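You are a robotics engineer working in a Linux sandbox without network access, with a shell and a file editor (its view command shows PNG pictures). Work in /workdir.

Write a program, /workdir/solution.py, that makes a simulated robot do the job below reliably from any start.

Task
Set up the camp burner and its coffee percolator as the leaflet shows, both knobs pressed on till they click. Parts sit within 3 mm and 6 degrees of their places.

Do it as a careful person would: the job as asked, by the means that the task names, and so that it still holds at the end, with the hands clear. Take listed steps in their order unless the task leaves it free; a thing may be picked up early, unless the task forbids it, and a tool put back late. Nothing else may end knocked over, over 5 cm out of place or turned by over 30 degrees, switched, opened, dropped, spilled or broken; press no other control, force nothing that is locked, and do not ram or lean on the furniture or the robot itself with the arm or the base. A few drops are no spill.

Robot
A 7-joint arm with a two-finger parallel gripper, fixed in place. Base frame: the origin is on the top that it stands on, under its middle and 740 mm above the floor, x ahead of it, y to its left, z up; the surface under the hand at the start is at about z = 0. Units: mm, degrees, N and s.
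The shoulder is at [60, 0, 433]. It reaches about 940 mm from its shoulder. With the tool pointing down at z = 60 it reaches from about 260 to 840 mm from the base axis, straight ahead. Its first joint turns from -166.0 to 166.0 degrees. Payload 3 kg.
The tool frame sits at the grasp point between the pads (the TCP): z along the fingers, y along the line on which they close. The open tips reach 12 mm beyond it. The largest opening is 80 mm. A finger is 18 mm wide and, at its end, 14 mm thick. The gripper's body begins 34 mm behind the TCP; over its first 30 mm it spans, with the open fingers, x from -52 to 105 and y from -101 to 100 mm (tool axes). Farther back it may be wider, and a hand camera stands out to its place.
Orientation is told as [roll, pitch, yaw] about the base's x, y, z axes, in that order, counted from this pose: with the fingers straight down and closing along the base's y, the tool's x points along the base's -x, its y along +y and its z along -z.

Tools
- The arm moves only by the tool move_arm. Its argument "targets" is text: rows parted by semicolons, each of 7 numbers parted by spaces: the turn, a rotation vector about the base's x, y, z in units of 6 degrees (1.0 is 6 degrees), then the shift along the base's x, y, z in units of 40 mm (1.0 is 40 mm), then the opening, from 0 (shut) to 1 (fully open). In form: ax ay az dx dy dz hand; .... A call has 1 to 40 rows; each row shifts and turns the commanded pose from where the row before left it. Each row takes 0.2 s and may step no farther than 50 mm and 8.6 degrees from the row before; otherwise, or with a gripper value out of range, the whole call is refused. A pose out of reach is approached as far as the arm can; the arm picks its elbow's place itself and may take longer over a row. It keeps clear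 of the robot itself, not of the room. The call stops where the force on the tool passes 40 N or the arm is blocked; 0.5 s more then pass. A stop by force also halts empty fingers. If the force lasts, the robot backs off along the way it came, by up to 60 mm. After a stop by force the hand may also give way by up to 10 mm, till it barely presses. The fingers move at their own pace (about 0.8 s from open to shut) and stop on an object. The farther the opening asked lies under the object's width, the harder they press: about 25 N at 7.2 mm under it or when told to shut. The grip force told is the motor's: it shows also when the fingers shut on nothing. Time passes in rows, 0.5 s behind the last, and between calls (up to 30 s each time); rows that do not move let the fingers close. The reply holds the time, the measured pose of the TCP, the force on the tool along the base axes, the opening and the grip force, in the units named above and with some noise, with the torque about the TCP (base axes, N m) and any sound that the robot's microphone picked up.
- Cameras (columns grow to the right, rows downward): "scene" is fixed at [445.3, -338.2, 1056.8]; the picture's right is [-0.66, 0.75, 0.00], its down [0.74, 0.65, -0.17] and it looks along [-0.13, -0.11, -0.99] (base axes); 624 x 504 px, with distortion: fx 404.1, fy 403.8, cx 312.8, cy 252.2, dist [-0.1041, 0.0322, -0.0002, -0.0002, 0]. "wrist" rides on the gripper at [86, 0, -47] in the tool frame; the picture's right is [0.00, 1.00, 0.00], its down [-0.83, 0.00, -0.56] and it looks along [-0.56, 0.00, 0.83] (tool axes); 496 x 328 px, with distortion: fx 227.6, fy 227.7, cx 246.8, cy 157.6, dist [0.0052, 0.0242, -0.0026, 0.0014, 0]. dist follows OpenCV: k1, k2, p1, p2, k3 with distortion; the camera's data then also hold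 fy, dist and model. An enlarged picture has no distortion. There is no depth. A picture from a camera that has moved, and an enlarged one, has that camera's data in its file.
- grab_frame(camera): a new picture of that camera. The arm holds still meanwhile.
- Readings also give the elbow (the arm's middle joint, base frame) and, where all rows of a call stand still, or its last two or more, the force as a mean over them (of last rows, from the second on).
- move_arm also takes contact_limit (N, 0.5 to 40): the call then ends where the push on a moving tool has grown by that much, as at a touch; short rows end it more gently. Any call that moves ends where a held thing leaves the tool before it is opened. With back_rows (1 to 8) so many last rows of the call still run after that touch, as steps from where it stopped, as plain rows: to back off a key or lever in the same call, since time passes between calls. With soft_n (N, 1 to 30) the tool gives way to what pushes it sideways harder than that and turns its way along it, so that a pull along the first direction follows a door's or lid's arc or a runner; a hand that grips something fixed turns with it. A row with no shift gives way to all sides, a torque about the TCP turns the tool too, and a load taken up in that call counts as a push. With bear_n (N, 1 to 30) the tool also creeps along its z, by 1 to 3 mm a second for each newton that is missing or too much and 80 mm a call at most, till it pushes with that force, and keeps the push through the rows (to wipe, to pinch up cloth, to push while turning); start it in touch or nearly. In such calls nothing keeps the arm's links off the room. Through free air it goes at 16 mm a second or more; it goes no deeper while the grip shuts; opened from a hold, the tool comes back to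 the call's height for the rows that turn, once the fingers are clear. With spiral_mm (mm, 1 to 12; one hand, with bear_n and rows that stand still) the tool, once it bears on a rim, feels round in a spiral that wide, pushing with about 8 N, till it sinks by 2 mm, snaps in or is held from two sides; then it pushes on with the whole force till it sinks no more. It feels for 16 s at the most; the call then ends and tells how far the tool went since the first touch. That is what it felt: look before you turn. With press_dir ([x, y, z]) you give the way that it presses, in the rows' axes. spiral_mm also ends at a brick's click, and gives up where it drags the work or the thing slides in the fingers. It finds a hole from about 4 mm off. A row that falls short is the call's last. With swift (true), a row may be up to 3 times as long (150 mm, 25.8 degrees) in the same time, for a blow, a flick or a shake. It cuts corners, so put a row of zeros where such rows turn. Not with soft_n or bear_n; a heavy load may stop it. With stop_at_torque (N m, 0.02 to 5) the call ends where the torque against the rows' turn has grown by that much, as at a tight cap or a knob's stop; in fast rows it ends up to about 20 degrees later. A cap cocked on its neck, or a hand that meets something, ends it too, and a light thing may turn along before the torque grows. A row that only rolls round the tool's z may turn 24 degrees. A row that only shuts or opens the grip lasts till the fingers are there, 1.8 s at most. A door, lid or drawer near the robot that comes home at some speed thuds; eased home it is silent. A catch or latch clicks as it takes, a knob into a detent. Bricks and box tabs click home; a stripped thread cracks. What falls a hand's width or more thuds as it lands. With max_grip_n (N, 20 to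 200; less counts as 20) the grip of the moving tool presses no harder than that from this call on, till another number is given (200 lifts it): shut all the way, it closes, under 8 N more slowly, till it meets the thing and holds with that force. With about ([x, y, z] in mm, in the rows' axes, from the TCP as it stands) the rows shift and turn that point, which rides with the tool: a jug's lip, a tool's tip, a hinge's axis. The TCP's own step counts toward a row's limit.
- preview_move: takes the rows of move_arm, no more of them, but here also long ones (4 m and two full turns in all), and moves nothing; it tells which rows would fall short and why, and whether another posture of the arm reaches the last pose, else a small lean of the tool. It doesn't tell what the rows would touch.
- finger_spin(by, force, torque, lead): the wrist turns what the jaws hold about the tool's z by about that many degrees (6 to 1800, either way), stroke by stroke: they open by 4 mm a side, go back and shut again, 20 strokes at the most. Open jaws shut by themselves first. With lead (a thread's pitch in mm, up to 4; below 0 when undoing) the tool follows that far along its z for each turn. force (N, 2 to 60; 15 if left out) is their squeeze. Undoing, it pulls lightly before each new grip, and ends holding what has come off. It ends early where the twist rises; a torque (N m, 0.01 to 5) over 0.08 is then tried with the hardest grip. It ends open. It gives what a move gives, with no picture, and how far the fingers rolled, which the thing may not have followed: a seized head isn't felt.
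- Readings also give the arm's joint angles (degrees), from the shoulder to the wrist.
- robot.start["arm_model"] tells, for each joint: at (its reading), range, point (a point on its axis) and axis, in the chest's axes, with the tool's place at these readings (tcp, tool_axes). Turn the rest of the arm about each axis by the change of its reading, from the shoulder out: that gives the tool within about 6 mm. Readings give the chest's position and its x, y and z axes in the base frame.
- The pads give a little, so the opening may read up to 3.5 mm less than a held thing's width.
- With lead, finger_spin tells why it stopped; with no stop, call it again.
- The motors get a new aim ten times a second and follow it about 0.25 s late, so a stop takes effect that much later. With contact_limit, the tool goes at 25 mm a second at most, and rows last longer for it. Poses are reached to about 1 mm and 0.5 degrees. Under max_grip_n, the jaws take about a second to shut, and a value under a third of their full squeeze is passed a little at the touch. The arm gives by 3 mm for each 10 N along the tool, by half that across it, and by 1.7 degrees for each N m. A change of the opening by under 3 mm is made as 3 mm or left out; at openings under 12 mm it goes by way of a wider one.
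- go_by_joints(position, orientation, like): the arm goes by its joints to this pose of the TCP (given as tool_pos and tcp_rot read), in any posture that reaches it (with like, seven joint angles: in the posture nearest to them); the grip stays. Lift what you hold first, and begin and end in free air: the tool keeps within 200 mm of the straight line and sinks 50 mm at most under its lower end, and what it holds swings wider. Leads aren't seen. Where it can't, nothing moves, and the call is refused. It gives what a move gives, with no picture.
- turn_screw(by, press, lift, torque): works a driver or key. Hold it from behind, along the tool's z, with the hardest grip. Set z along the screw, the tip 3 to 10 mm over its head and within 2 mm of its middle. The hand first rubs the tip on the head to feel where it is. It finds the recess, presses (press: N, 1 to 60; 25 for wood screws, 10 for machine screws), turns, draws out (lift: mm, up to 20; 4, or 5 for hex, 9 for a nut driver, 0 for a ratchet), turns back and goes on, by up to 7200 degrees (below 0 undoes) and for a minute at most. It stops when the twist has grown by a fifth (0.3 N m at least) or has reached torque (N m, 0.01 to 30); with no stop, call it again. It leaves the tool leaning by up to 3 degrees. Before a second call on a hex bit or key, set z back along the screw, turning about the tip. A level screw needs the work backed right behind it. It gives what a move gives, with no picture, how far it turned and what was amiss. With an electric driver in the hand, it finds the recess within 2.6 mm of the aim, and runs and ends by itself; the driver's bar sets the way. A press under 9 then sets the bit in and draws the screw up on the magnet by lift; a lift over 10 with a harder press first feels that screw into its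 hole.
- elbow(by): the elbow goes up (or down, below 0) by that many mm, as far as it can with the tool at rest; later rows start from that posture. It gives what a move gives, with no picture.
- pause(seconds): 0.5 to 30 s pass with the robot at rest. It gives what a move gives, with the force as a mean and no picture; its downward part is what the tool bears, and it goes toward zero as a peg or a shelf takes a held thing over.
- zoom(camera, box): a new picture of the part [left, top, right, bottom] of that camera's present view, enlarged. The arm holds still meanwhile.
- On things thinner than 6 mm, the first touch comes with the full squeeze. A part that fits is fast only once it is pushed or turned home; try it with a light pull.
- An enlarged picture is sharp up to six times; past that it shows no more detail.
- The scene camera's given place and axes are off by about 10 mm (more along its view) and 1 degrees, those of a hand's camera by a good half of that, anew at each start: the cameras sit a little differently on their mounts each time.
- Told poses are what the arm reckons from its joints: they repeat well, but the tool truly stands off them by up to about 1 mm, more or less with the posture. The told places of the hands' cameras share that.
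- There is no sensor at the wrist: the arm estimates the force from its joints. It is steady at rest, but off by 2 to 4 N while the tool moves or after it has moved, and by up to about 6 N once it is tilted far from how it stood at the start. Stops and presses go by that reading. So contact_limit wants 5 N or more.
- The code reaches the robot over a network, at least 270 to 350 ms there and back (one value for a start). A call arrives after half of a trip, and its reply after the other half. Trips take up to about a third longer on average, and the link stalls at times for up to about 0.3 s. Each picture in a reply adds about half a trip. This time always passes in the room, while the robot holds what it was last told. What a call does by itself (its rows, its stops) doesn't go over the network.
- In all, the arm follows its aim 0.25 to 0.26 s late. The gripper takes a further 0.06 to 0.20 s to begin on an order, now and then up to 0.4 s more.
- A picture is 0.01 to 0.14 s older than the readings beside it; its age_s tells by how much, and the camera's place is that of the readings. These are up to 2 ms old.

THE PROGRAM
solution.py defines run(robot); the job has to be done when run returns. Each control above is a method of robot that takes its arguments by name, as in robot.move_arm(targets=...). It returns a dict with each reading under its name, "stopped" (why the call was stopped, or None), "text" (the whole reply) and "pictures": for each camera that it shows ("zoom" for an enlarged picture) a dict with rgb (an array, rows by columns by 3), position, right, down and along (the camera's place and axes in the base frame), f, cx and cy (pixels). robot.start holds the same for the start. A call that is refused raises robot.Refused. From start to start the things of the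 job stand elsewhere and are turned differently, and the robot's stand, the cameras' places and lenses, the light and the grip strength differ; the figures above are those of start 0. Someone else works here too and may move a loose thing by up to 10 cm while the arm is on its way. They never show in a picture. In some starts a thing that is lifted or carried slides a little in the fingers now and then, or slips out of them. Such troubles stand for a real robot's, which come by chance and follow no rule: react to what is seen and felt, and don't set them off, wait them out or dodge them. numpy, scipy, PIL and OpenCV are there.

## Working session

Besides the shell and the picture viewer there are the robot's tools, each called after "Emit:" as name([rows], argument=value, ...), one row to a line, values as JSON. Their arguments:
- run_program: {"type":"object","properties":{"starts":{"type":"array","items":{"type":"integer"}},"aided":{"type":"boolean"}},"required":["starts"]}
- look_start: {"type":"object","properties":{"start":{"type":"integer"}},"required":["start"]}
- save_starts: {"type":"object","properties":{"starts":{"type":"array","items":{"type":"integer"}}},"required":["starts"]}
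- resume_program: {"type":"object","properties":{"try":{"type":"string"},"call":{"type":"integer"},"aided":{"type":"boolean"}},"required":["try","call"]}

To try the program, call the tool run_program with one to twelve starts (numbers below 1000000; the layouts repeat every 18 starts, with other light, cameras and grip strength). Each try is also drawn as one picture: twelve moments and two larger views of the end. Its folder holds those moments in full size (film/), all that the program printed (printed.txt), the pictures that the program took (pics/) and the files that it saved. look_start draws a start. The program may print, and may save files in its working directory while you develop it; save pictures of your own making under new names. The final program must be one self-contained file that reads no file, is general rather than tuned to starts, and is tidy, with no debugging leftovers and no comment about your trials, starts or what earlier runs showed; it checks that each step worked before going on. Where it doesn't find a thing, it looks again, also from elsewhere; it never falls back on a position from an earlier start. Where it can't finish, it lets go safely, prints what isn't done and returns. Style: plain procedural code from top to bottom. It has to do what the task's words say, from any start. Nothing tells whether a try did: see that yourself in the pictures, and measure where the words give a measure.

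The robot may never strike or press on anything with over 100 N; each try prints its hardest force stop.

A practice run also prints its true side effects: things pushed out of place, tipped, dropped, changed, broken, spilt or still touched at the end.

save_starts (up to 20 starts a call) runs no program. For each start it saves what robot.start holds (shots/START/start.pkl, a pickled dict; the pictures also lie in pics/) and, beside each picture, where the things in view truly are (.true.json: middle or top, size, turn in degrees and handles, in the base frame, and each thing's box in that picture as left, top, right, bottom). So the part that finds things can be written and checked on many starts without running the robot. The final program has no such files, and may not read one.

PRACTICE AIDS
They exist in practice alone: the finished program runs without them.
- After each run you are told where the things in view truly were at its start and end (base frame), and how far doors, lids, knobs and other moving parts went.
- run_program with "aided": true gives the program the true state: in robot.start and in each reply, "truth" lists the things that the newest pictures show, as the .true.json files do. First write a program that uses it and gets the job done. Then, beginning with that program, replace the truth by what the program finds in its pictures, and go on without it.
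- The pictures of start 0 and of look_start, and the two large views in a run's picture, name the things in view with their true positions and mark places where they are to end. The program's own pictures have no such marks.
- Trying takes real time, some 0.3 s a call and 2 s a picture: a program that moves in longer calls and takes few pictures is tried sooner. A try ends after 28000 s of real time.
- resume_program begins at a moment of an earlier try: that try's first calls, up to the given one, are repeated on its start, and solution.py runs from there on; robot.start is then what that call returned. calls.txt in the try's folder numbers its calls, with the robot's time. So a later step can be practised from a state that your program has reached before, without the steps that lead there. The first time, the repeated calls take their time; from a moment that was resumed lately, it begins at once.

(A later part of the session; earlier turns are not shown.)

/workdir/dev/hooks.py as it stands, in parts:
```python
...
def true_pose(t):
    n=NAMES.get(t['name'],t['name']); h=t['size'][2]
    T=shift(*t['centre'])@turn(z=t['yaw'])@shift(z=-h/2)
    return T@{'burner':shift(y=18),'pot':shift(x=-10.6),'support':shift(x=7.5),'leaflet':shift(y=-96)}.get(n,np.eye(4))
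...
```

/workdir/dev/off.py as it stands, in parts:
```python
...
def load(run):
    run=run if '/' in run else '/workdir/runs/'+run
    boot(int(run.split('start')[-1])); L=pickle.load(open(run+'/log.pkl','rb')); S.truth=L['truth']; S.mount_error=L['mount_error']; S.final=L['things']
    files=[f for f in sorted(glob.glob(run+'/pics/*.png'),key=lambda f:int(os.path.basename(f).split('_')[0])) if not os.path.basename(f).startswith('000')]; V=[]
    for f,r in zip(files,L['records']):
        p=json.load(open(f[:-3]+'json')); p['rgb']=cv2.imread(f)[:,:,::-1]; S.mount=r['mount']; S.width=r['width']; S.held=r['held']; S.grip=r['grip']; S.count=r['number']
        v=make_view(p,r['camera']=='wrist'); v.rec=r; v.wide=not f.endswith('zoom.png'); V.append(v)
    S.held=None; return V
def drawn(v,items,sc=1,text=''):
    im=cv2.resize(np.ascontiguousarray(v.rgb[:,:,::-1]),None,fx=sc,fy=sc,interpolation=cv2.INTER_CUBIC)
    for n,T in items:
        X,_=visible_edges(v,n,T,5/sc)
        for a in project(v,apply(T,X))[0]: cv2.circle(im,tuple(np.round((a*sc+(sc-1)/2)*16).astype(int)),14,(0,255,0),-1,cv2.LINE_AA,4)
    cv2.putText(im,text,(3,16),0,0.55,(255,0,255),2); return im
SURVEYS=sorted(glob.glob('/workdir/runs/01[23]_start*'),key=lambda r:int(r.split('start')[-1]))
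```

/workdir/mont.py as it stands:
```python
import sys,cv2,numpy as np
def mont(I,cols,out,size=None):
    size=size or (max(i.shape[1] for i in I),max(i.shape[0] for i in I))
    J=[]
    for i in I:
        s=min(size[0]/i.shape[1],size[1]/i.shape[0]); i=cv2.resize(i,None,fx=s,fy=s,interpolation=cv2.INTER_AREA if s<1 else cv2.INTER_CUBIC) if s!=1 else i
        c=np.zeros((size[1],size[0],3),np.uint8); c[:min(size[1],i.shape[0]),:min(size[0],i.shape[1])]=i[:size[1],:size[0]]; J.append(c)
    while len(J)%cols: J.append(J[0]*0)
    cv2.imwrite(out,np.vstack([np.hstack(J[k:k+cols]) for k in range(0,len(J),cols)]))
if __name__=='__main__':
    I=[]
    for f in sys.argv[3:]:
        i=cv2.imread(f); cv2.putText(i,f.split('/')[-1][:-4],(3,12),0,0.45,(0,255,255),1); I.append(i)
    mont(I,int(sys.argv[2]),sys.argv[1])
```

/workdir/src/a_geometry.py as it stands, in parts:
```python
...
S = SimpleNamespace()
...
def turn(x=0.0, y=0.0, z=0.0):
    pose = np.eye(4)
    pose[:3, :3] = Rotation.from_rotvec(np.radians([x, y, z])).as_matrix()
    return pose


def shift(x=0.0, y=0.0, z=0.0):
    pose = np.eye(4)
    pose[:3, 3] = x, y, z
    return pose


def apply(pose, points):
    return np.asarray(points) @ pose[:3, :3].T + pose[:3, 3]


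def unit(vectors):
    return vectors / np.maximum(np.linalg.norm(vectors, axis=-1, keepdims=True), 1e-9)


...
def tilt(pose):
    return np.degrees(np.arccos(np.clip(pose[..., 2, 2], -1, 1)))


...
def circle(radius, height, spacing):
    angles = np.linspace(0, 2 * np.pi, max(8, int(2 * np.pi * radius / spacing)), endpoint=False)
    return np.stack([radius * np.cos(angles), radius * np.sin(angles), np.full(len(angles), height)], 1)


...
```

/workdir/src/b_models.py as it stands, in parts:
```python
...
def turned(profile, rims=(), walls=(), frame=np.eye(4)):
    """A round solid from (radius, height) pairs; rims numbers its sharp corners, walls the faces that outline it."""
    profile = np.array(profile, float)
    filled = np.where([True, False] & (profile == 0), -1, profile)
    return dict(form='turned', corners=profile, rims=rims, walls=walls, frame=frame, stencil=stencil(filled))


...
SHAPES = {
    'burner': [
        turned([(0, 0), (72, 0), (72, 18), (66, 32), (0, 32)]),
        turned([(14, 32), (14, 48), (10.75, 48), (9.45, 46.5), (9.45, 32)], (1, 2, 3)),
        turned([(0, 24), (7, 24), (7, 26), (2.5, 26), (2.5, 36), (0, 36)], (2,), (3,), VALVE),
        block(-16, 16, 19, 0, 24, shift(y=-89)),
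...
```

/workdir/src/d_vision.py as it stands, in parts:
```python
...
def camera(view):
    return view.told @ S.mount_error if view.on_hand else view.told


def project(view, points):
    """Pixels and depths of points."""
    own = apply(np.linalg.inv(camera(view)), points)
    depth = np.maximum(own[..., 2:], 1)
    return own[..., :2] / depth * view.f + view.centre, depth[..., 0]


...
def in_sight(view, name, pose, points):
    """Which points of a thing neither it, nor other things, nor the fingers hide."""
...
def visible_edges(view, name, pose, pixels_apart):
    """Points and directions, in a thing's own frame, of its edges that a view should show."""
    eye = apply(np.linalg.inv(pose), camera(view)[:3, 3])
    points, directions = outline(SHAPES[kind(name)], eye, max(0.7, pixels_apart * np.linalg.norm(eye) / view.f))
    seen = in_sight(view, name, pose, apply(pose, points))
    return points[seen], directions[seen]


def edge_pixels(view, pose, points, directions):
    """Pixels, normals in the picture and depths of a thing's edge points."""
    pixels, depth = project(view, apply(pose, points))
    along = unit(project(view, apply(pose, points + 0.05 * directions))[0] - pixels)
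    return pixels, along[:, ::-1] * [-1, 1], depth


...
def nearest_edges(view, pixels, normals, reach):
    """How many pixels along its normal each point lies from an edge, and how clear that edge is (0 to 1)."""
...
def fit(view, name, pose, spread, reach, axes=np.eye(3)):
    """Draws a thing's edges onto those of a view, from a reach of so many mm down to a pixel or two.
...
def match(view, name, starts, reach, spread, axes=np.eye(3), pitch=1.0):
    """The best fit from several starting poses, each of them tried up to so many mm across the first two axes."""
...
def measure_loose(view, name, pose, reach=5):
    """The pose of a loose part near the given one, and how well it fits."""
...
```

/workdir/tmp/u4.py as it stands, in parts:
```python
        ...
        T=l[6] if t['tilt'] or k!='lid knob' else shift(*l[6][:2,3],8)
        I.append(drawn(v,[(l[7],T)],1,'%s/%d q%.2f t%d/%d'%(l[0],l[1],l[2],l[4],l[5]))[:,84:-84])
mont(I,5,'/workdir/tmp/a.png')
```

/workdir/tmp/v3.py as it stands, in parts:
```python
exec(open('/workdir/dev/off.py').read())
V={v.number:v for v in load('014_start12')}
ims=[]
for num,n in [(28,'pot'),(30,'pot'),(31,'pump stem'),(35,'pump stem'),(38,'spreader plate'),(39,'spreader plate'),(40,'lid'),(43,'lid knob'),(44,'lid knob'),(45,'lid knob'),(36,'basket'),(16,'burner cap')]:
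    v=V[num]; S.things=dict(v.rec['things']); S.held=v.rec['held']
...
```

View /workdir/tmp/m.png

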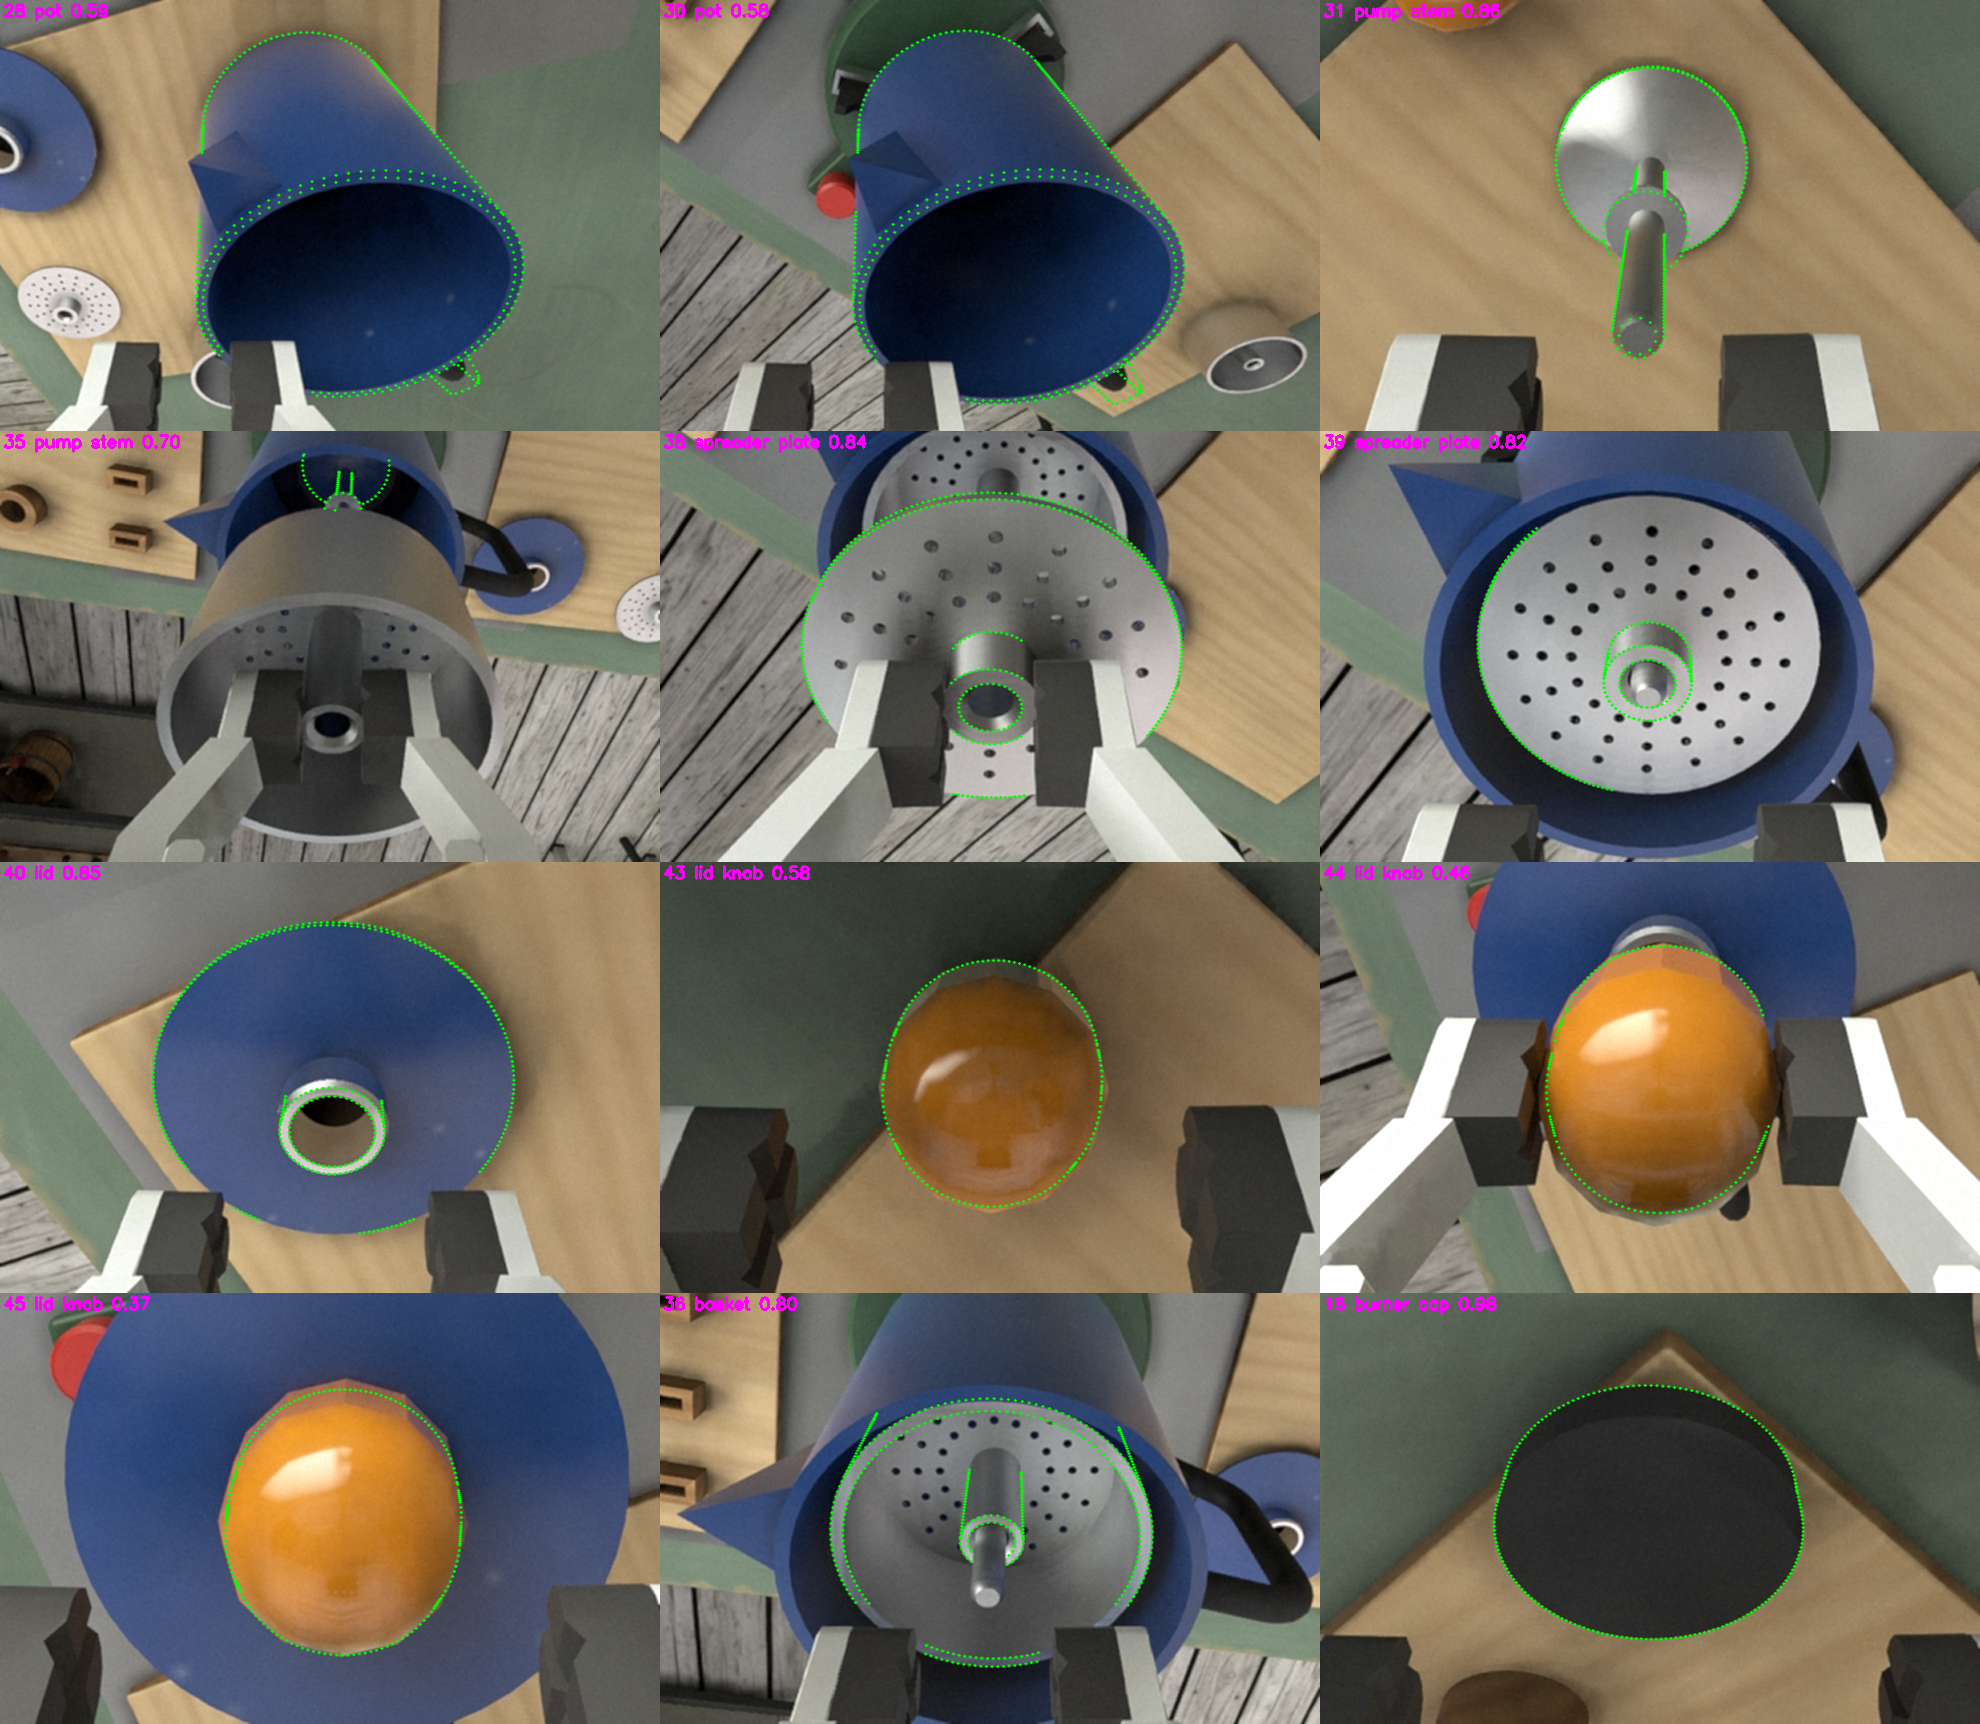

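```bash
cd /workdir && cat > tmp/v4.py <<'E'
exec(open('/workdir/dev/off.py').read())
V={v.number:v for v in load('014_start12')}
ims=[]
for num in (43,44,45):
    v=V[num]; im=v.rgb[:,:,::-1][20:300,120:380]; ims.append(cv2.resize(im,None,fx=2.5,fy=2.5,interpolation=cv2.INTER_CUBIC))
row2=[]
for run in SURVEYS:
    for v in load(run):
        if v.rec.get('of')=='lid knob' and len(row2)<6:
            T=true_pose(S.truth['lid knob']); c=project(v,apply(T,[0,0,13]))[0]; r=26*v.f/project(v,T[:3,3])[1]
            im=cv2.getRectSubPix(np.ascontiguousarray(v.rgb[:,:,::-1]),(int(2*r),int(2*r)),tuple(c)); e=unit(camera(v)[:3,3]-T[:3,3])
            im=cv2.resize(im,(325,325),interpolation=cv2.INTER_CUBIC); cv2.putText(im,'%d/%d'%(np.degrees(np.arccos(e[2])),S.truth['lid knob']['tilt']),(3,16),0,0.55,(255,0,255),2); row2.append(im)
cv2.imwrite('/workdir/tmp/m.png',np.vstack([np.hstack(ims),np.hstack(row2)]))
E
python tmp/v4.py
```

```text
(no output)
```

View /workdir/tmp/m.png

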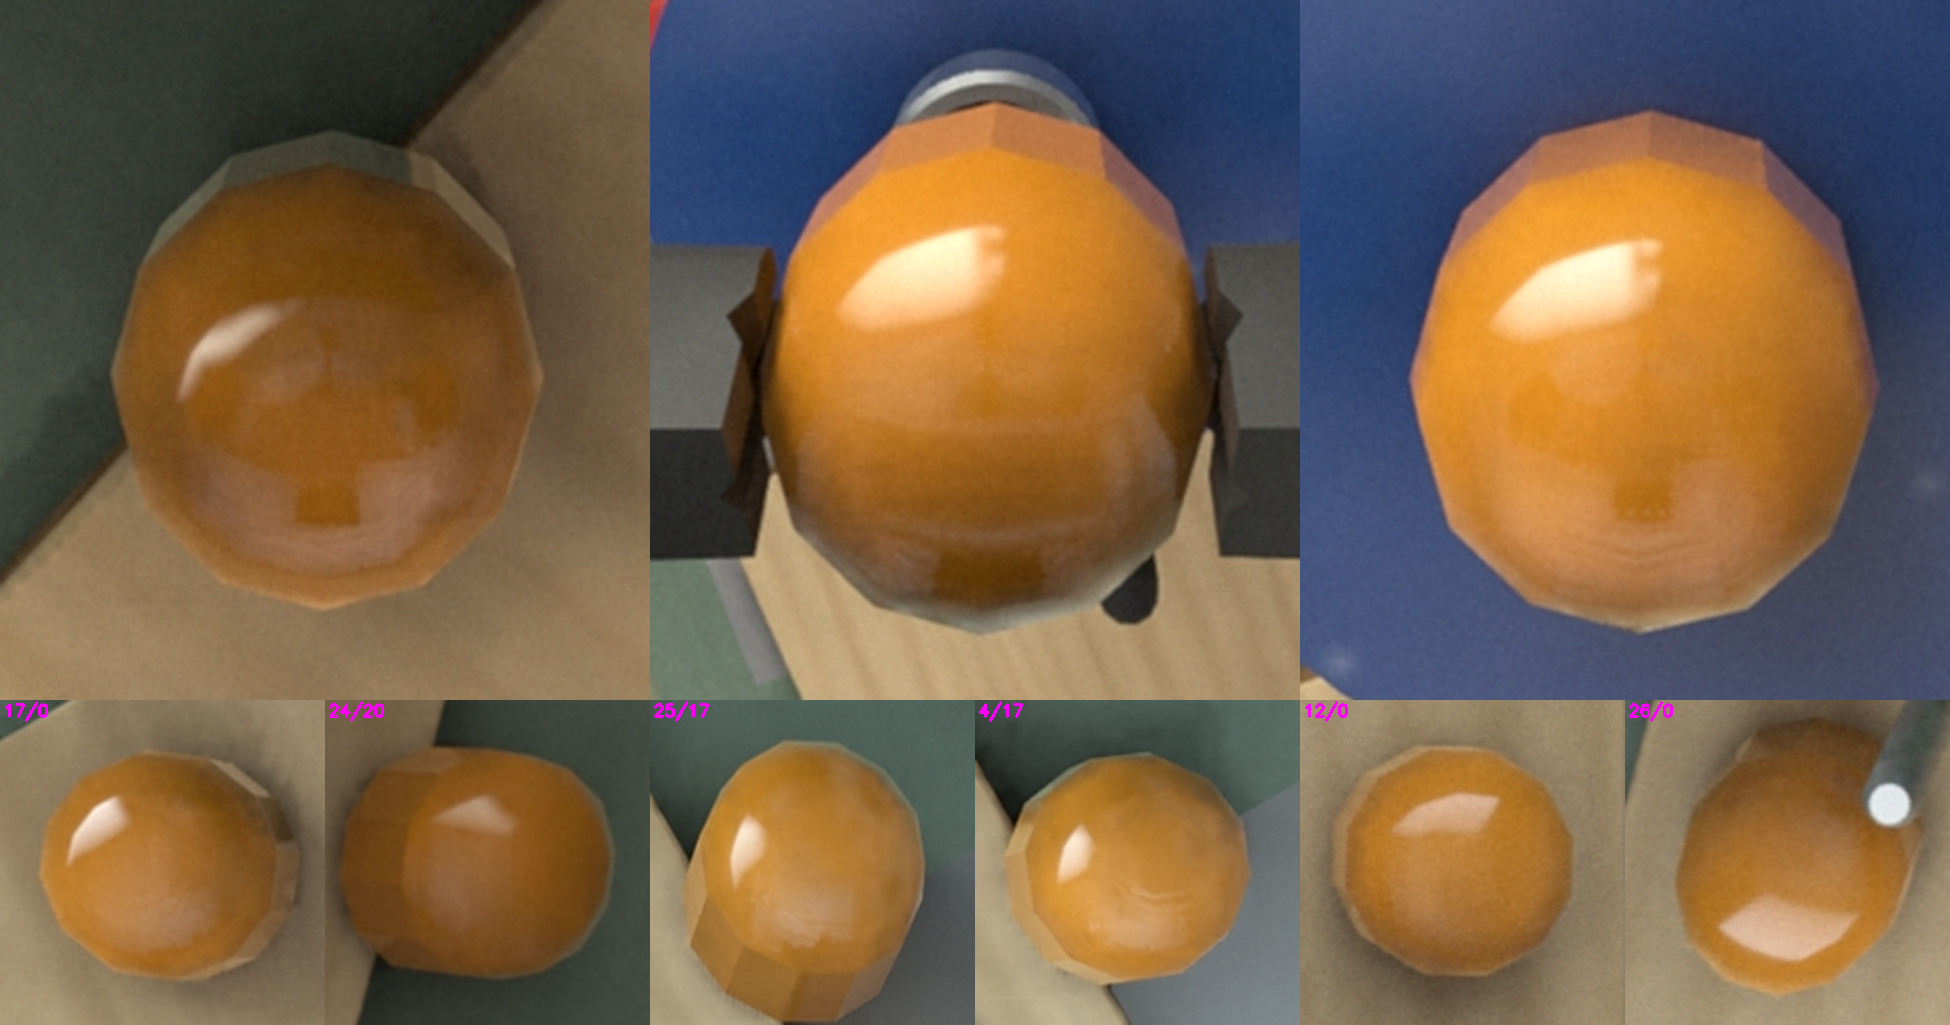

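```bash
cd /workdir && cat > tmp/v5.py <<'E'
exec(open('/workdir/dev/off.py').read())
D=[]
for run in SURVEYS+['014_start12']:
    for v in load(run):
        if (v.rec.get('of')=='lid knob') or (run=='014_start12' and v.number in (43,44,45)):
            t=[t for t in v.rec['truth'] if t['name']=='lid knob'][0]
            D.append((v,true_pose(t),t['tilt'],S.mount_error,{n:true_pose(t) for n,t in S.truth.items() if n=='pump stem'} if run!='014_start12' else {}))
def score(h1,r2,z2,R=17.6,show=False):
    SHAPES['lid knob']=[turned([(0,0),(R,0),(R,h1),(r2,z2),(0,26)],(1,2),(1,2))]; Q=[]; ims=[]
    for v,T,tl,me,th in D:
        S.mount_error=me; S.things=th
        if tl:
            if not show: continue
            T2,q=measure_loose(v,'lid knob',T)
        else:
            T2,q,_=fit(v,'lid knob',T,[2,2,.3,.5,.5,.01],2)
            pts,dr=visible_edges(v,'lid knob',T2,3); px,nr,dp=edge_pixels(v,T2,pts,dr); o,c=nearest_edges(v,px,nr,max(2,1.2*v.f/dp.mean())); q=np.mean(c*np.exp(-0.5*(o*dp/v.f/0.4)**2))
        Q.append(q*(3 if v.number>42 else 1))
        if show:
            im=drawn(v,[('lid knob',T2)],1); c=project(v,apply(T2,[0,0,13]))[0]; r=26*v.f/project(v,T2[:3,3])[1]
            im=cv2.resize(cv2.getRectSubPix(im,(int(2*r),int(2*r)),tuple(c)),(320,320),interpolation=cv2.INTER_CUBIC); cv2.putText(im,'%.2f t%d/%d'%(q,tilt(T2),tl),(3,16),0,0.55,(255,0,255),2); ims.append(im)
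    if show:
        ims+=[0*ims[0]]*(-len(ims)%6); cv2.imwrite('/workdir/tmp/m.png',np.vstack([np.hstack(ims[i:i+6]) for i in range(0,len(ims),6)]))
    return np.mean(Q)
R=[]
for h1 in (14,16,18,20,22):
    for r2,z2 in ((14,24),(12,25.9),(9,25.9),(14,25.9),(15,22.5)):
        R.append((score(h1,r2,z2),h1,r2,z2))
R.sort(reverse=True); print(np.round(R[:8],2)); score(*R[0][1:],show=True)
E
python tmp/v5.py
```

```text
[[ 1.14 14.   15.   22.5 ]
 [ 1.08 14.   14.   25.9 ]
 [ 1.04 14.   14.   24.  ]
 [ 1.01 14.    9.   25.9 ]
 [ 1.01 16.   15.   22.5 ]
 [ 0.99 14.   12.   25.9 ]
 [ 0.99 16.   14.   25.9 ]
 [ 0.98 16.   14.   24.  ]]
```

View /workdir/tmp/m.png

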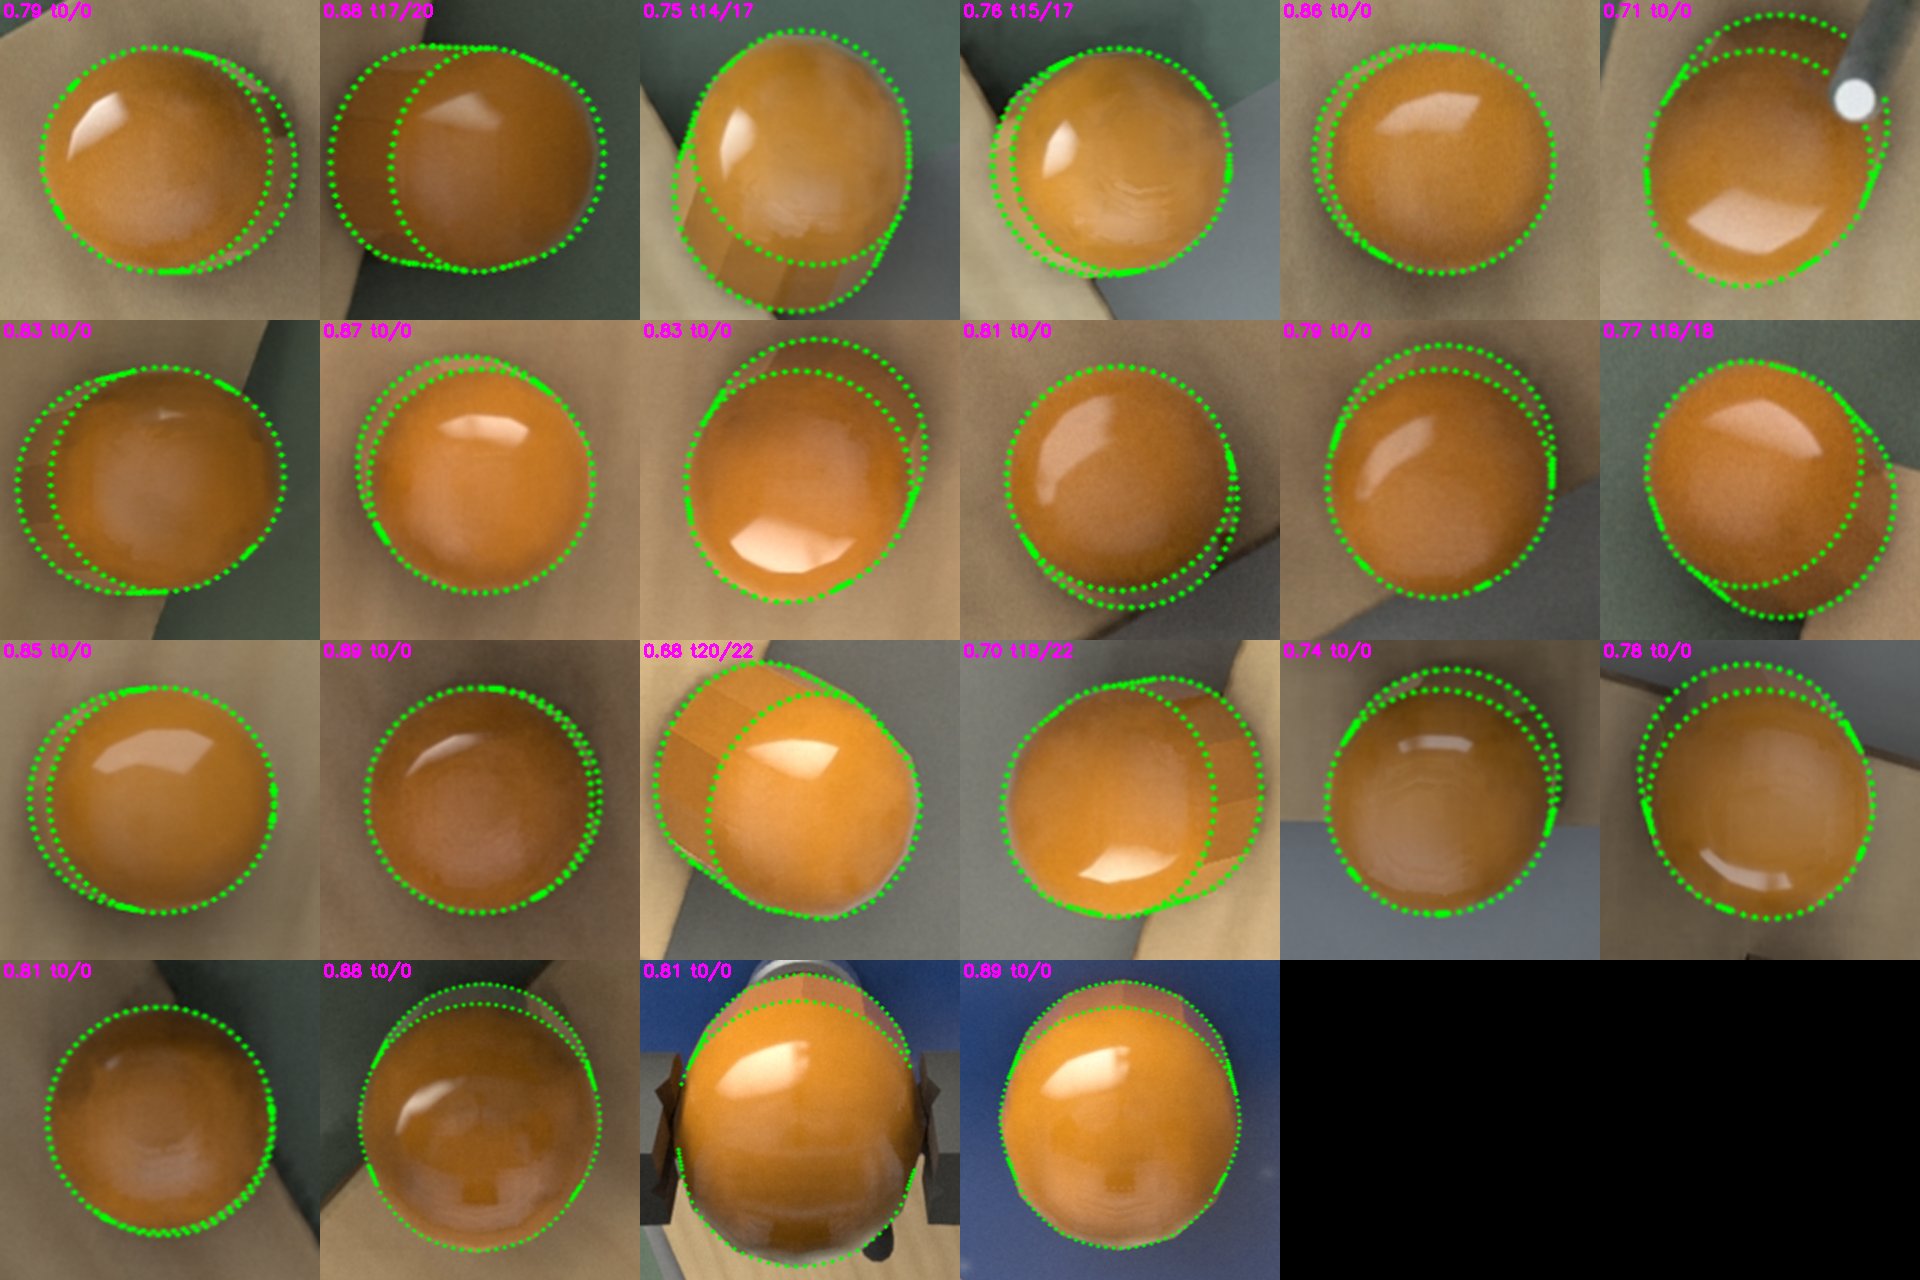

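```bash
cd /workdir && cat >> tmp/v5.py <<'E'
E
sed -i 's/for h1 in (14,16,18,20,22):/for h1 in (12,13,14):/; s/for r2,z2 in ((14,24),(12,25.9),(9,25.9),(14,25.9),(15,22.5)):/for r2,z2 in ((15,22.5),(15,21),(16,20),(14,22.5),(15,24)):/' tmp/v5.py && python tmp/v5.py && cat > tmp/v6.py <<'E'
exec(open('/workdir/dev/off.py').read())
ims=[]
for run in SURVEYS[:9]+['014_start12']:
    for v in load(run):
        if (v.rec.get('of')=='pot' and len(ims)<9) or (run=='014_start12' and v.number in (32,36,39)):
            t=[t for t in v.rec['truth'] if t['name']=='coffee pot'][0]; S.things={}
            ims.append(drawn(v,[],1,'%d'%t['tilt']))
cv2.imwrite('/workdir/tmp/m.png',np.vstack([np.hstack(ims[i:i+4]) for i in range(0,12,4)]))
E
python tmp/v6.py
```

```text
[[ 1.16 13.   16.   20.  ]
 [ 1.15 13.   15.   22.5 ]
 [ 1.14 14.   15.   22.5 ]
 [ 1.14 12.   16.   20.  ]
 [ 1.11 14.   16.   20.  ]
 [ 1.1  12.   15.   22.5 ]
 [ 1.08 13.   15.   24.  ]
 [ 1.06 14.   15.   24.  ]]
```

View /workdir/tmp/m.png

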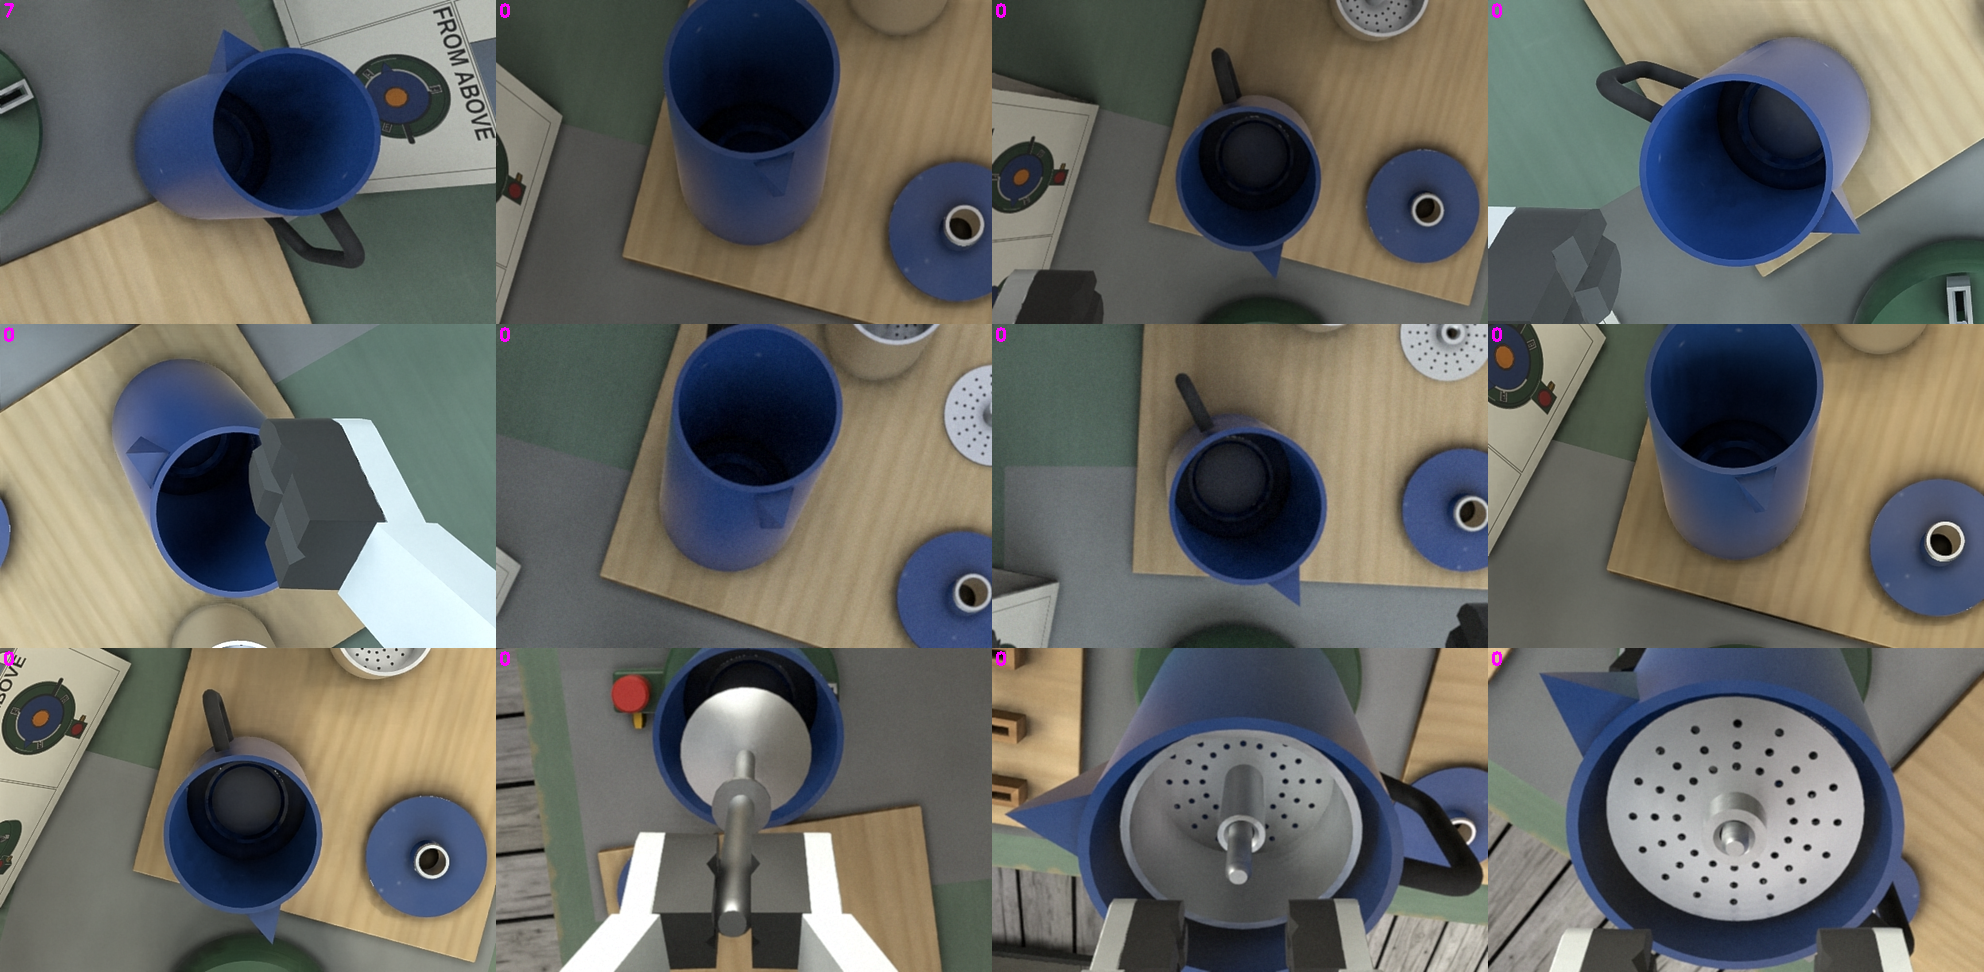

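```bash
cd /workdir && cat > tmp/v7.py <<'E'
exec(open('/workdir/dev/off.py').read())
body=SHAPES['pot'][:1]; SHAPES['pot']=body
D=[]
for run in SURVEYS+['014_start12']:
    for v in load(run):
        if (v.rec.get('of')=='pot') or (run=='014_start12' and v.number in (28,29,30,33,35,36,38,39,41)):
            t=[t for t in v.rec['truth'] if t['name']=='coffee pot']
            if not t or t[0]['tilt']: continue
            S.things={}; T,q,_=match(v,'pot',[true_pose(t[0])],3,[3,3,.3,.1,.1,.01])
            if q>0.35: D.append((v,T,S.mount_error))
print(len(D))
def rod(a,b,r):
    a,b=np.array(a,float),np.array(b,float); L=np.linalg.norm(b-a)
    return turned([(0,0),(r,0),(r,L),(0,L)],(),(),shift(a[0],0,a[1])@turn(y=np.degrees(np.arctan2(*(b-a))))) | dict(rims=(1,2),walls=(1,))
def build(p):
    xt,zt,w,zb,zl,z0,x1,z1,x2,z2,x3,z3,z4,r=p
    P=[(43,z0),(x1,z1),(x2,z2),(x3,z3),(46,z4)]
    tip=np.array([xt,0,zt])
    return [rod(a,b,r) for a,b in zip(P,P[1:])],[(tip,np.array(c,float)) for c in ((-42,w,zb),(-42,-w,zb),(-44.6,0,zl))]
def edges(p,v,T,N=10):
    rods,sp=build(p); eye=apply(np.linalg.inv(T),camera(v)[:3,3]); X=[];Dr=[]
    segs=list(sp)
    for s in rods:
        F=s['frame']; e=apply(np.linalg.inv(F),eye); r,L=s['corners'][2]; c=r/max(np.hypot(e[0],e[1]),r+1e-3)
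        for sg in (1,-1):
            a=np.arctan2(e[1],e[0])+sg*np.arccos(c); segs.append(apply(F,[[r*np.cos(a),r*np.sin(a),0],[r*np.cos(a),r*np.sin(a),L]]))
    for a,b in segs:
        X.append(a+(np.arange(N)[:,None]+.5)/N*(b-a)); Dr.append(np.tile(unit(b-a),(N,1)))
    return np.vstack(X),np.vstack(Dr)
p=np.array([-62,116,10,116,90,104,72,106,79,97,76,52,36,4.5],float); p0=p.copy()
for reach in (5,4,3,3,2,2,1.5,1,1,1):
    A=[];B=[];Q=[]
    for v,T,me in D:
        S.mount_error=me; X,Dr=edges(p,v,T); SHAPES['pot']=body+build(p)[0]; ok=in_sight(v,'pot',T,apply(T,X))
        if ok.sum()<3: continue
        px,nr,dp=edge_pixels(v,T,X[ok],Dr[ok]); pr=max(2,reach*v.f/dp.mean()); o,c=nearest_edges(v,px,nr,pr); w=np.sqrt(c)/(1+(2.5*o/pr)**2)/pr
        J=np.stack([((project(v,apply(T,edges(p+0.1*e,v,T)[0][ok]))[0]-px)*nr).sum(1)/0.1 for e in np.eye(len(p))],1)
        A.append(J*w[:,None]);B.append(o*w);Q.append(np.mean(c*np.exp(-.5*o**2)))
    A=np.vstack(A+[np.eye(len(p))*0.1]);B=np.concatenate(B+[(p0-p)*0.1]); p=p+np.linalg.lstsq(A,B,rcond=None)[0]; print(p.round(1),np.mean(Q).round(2))
ims=[]
for v,T,me in D[1:6]+D[-7:]:
    S.mount_error=me; X,_=edges(p,v,T); im=drawn(v,[],1)
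    for a in project(v,apply(T,X[in_sight(v,'pot',T,apply(T,X))]))[0]: cv2.circle(im,tuple(np.round(a*16).astype(int)),14,(0,255,0),-1,cv2.LINE_AA,4)
    ims.append(im)
cv2.imwrite('/workdir/tmp/m.png',np.vstack([np.hstack(ims[i:i+4]) for i in range(0,12,4)]))
E
python tmp/v7.py
```

```text
33
[-62.5 117.3  10.5 117.1  91.2 103.7  71.1 103.7  78.3  95.2  77.3  51.4  35.2   4.5] 0.38
[-62.6 118.   10.5 117.3  92.  103.7  71.  103.5  78.2  95.   77.6  51.3  35.    4.5] 0.53
[-62.5 118.4  10.5 117.3  92.5 103.8  70.9 103.5  78.1  95.1  77.7  51.4  34.9   4.5] 0.57
[-62.4 118.6  10.6 117.3  93.  103.8  70.7 103.5  78.1  95.1  77.8  51.4  34.8   4.5] 0.58
[-62.4 118.8  10.6 117.2  93.3 103.9  70.6 103.6  78.   95.3  77.8  51.5  34.8   4.5] 0.59
[-62.4 118.9  10.6 117.2  93.5 103.9  70.5 103.7  78.   95.3  77.8  51.6  34.8   4.4] 0.6
[-62.4 118.9  10.6 117.2  93.7 103.9  70.4 103.7  77.9  95.4  77.8  51.6  34.8   4.4] 0.6
[-62.3 119.   10.6 117.2  93.9 103.9  70.3 103.8  77.9  95.5  77.8  51.6  34.8   4.4] 0.6
[-62.3 119.   10.6 117.2  94.2 104.   70.2 103.9  77.8  95.5  77.7  51.6  34.8   4.4] 0.6
[-62.3 119.   10.6 117.2  94.4 104.   70.2 104.   77.8  95.5  77.7  51.6  34.8   4.4] 0.6
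```

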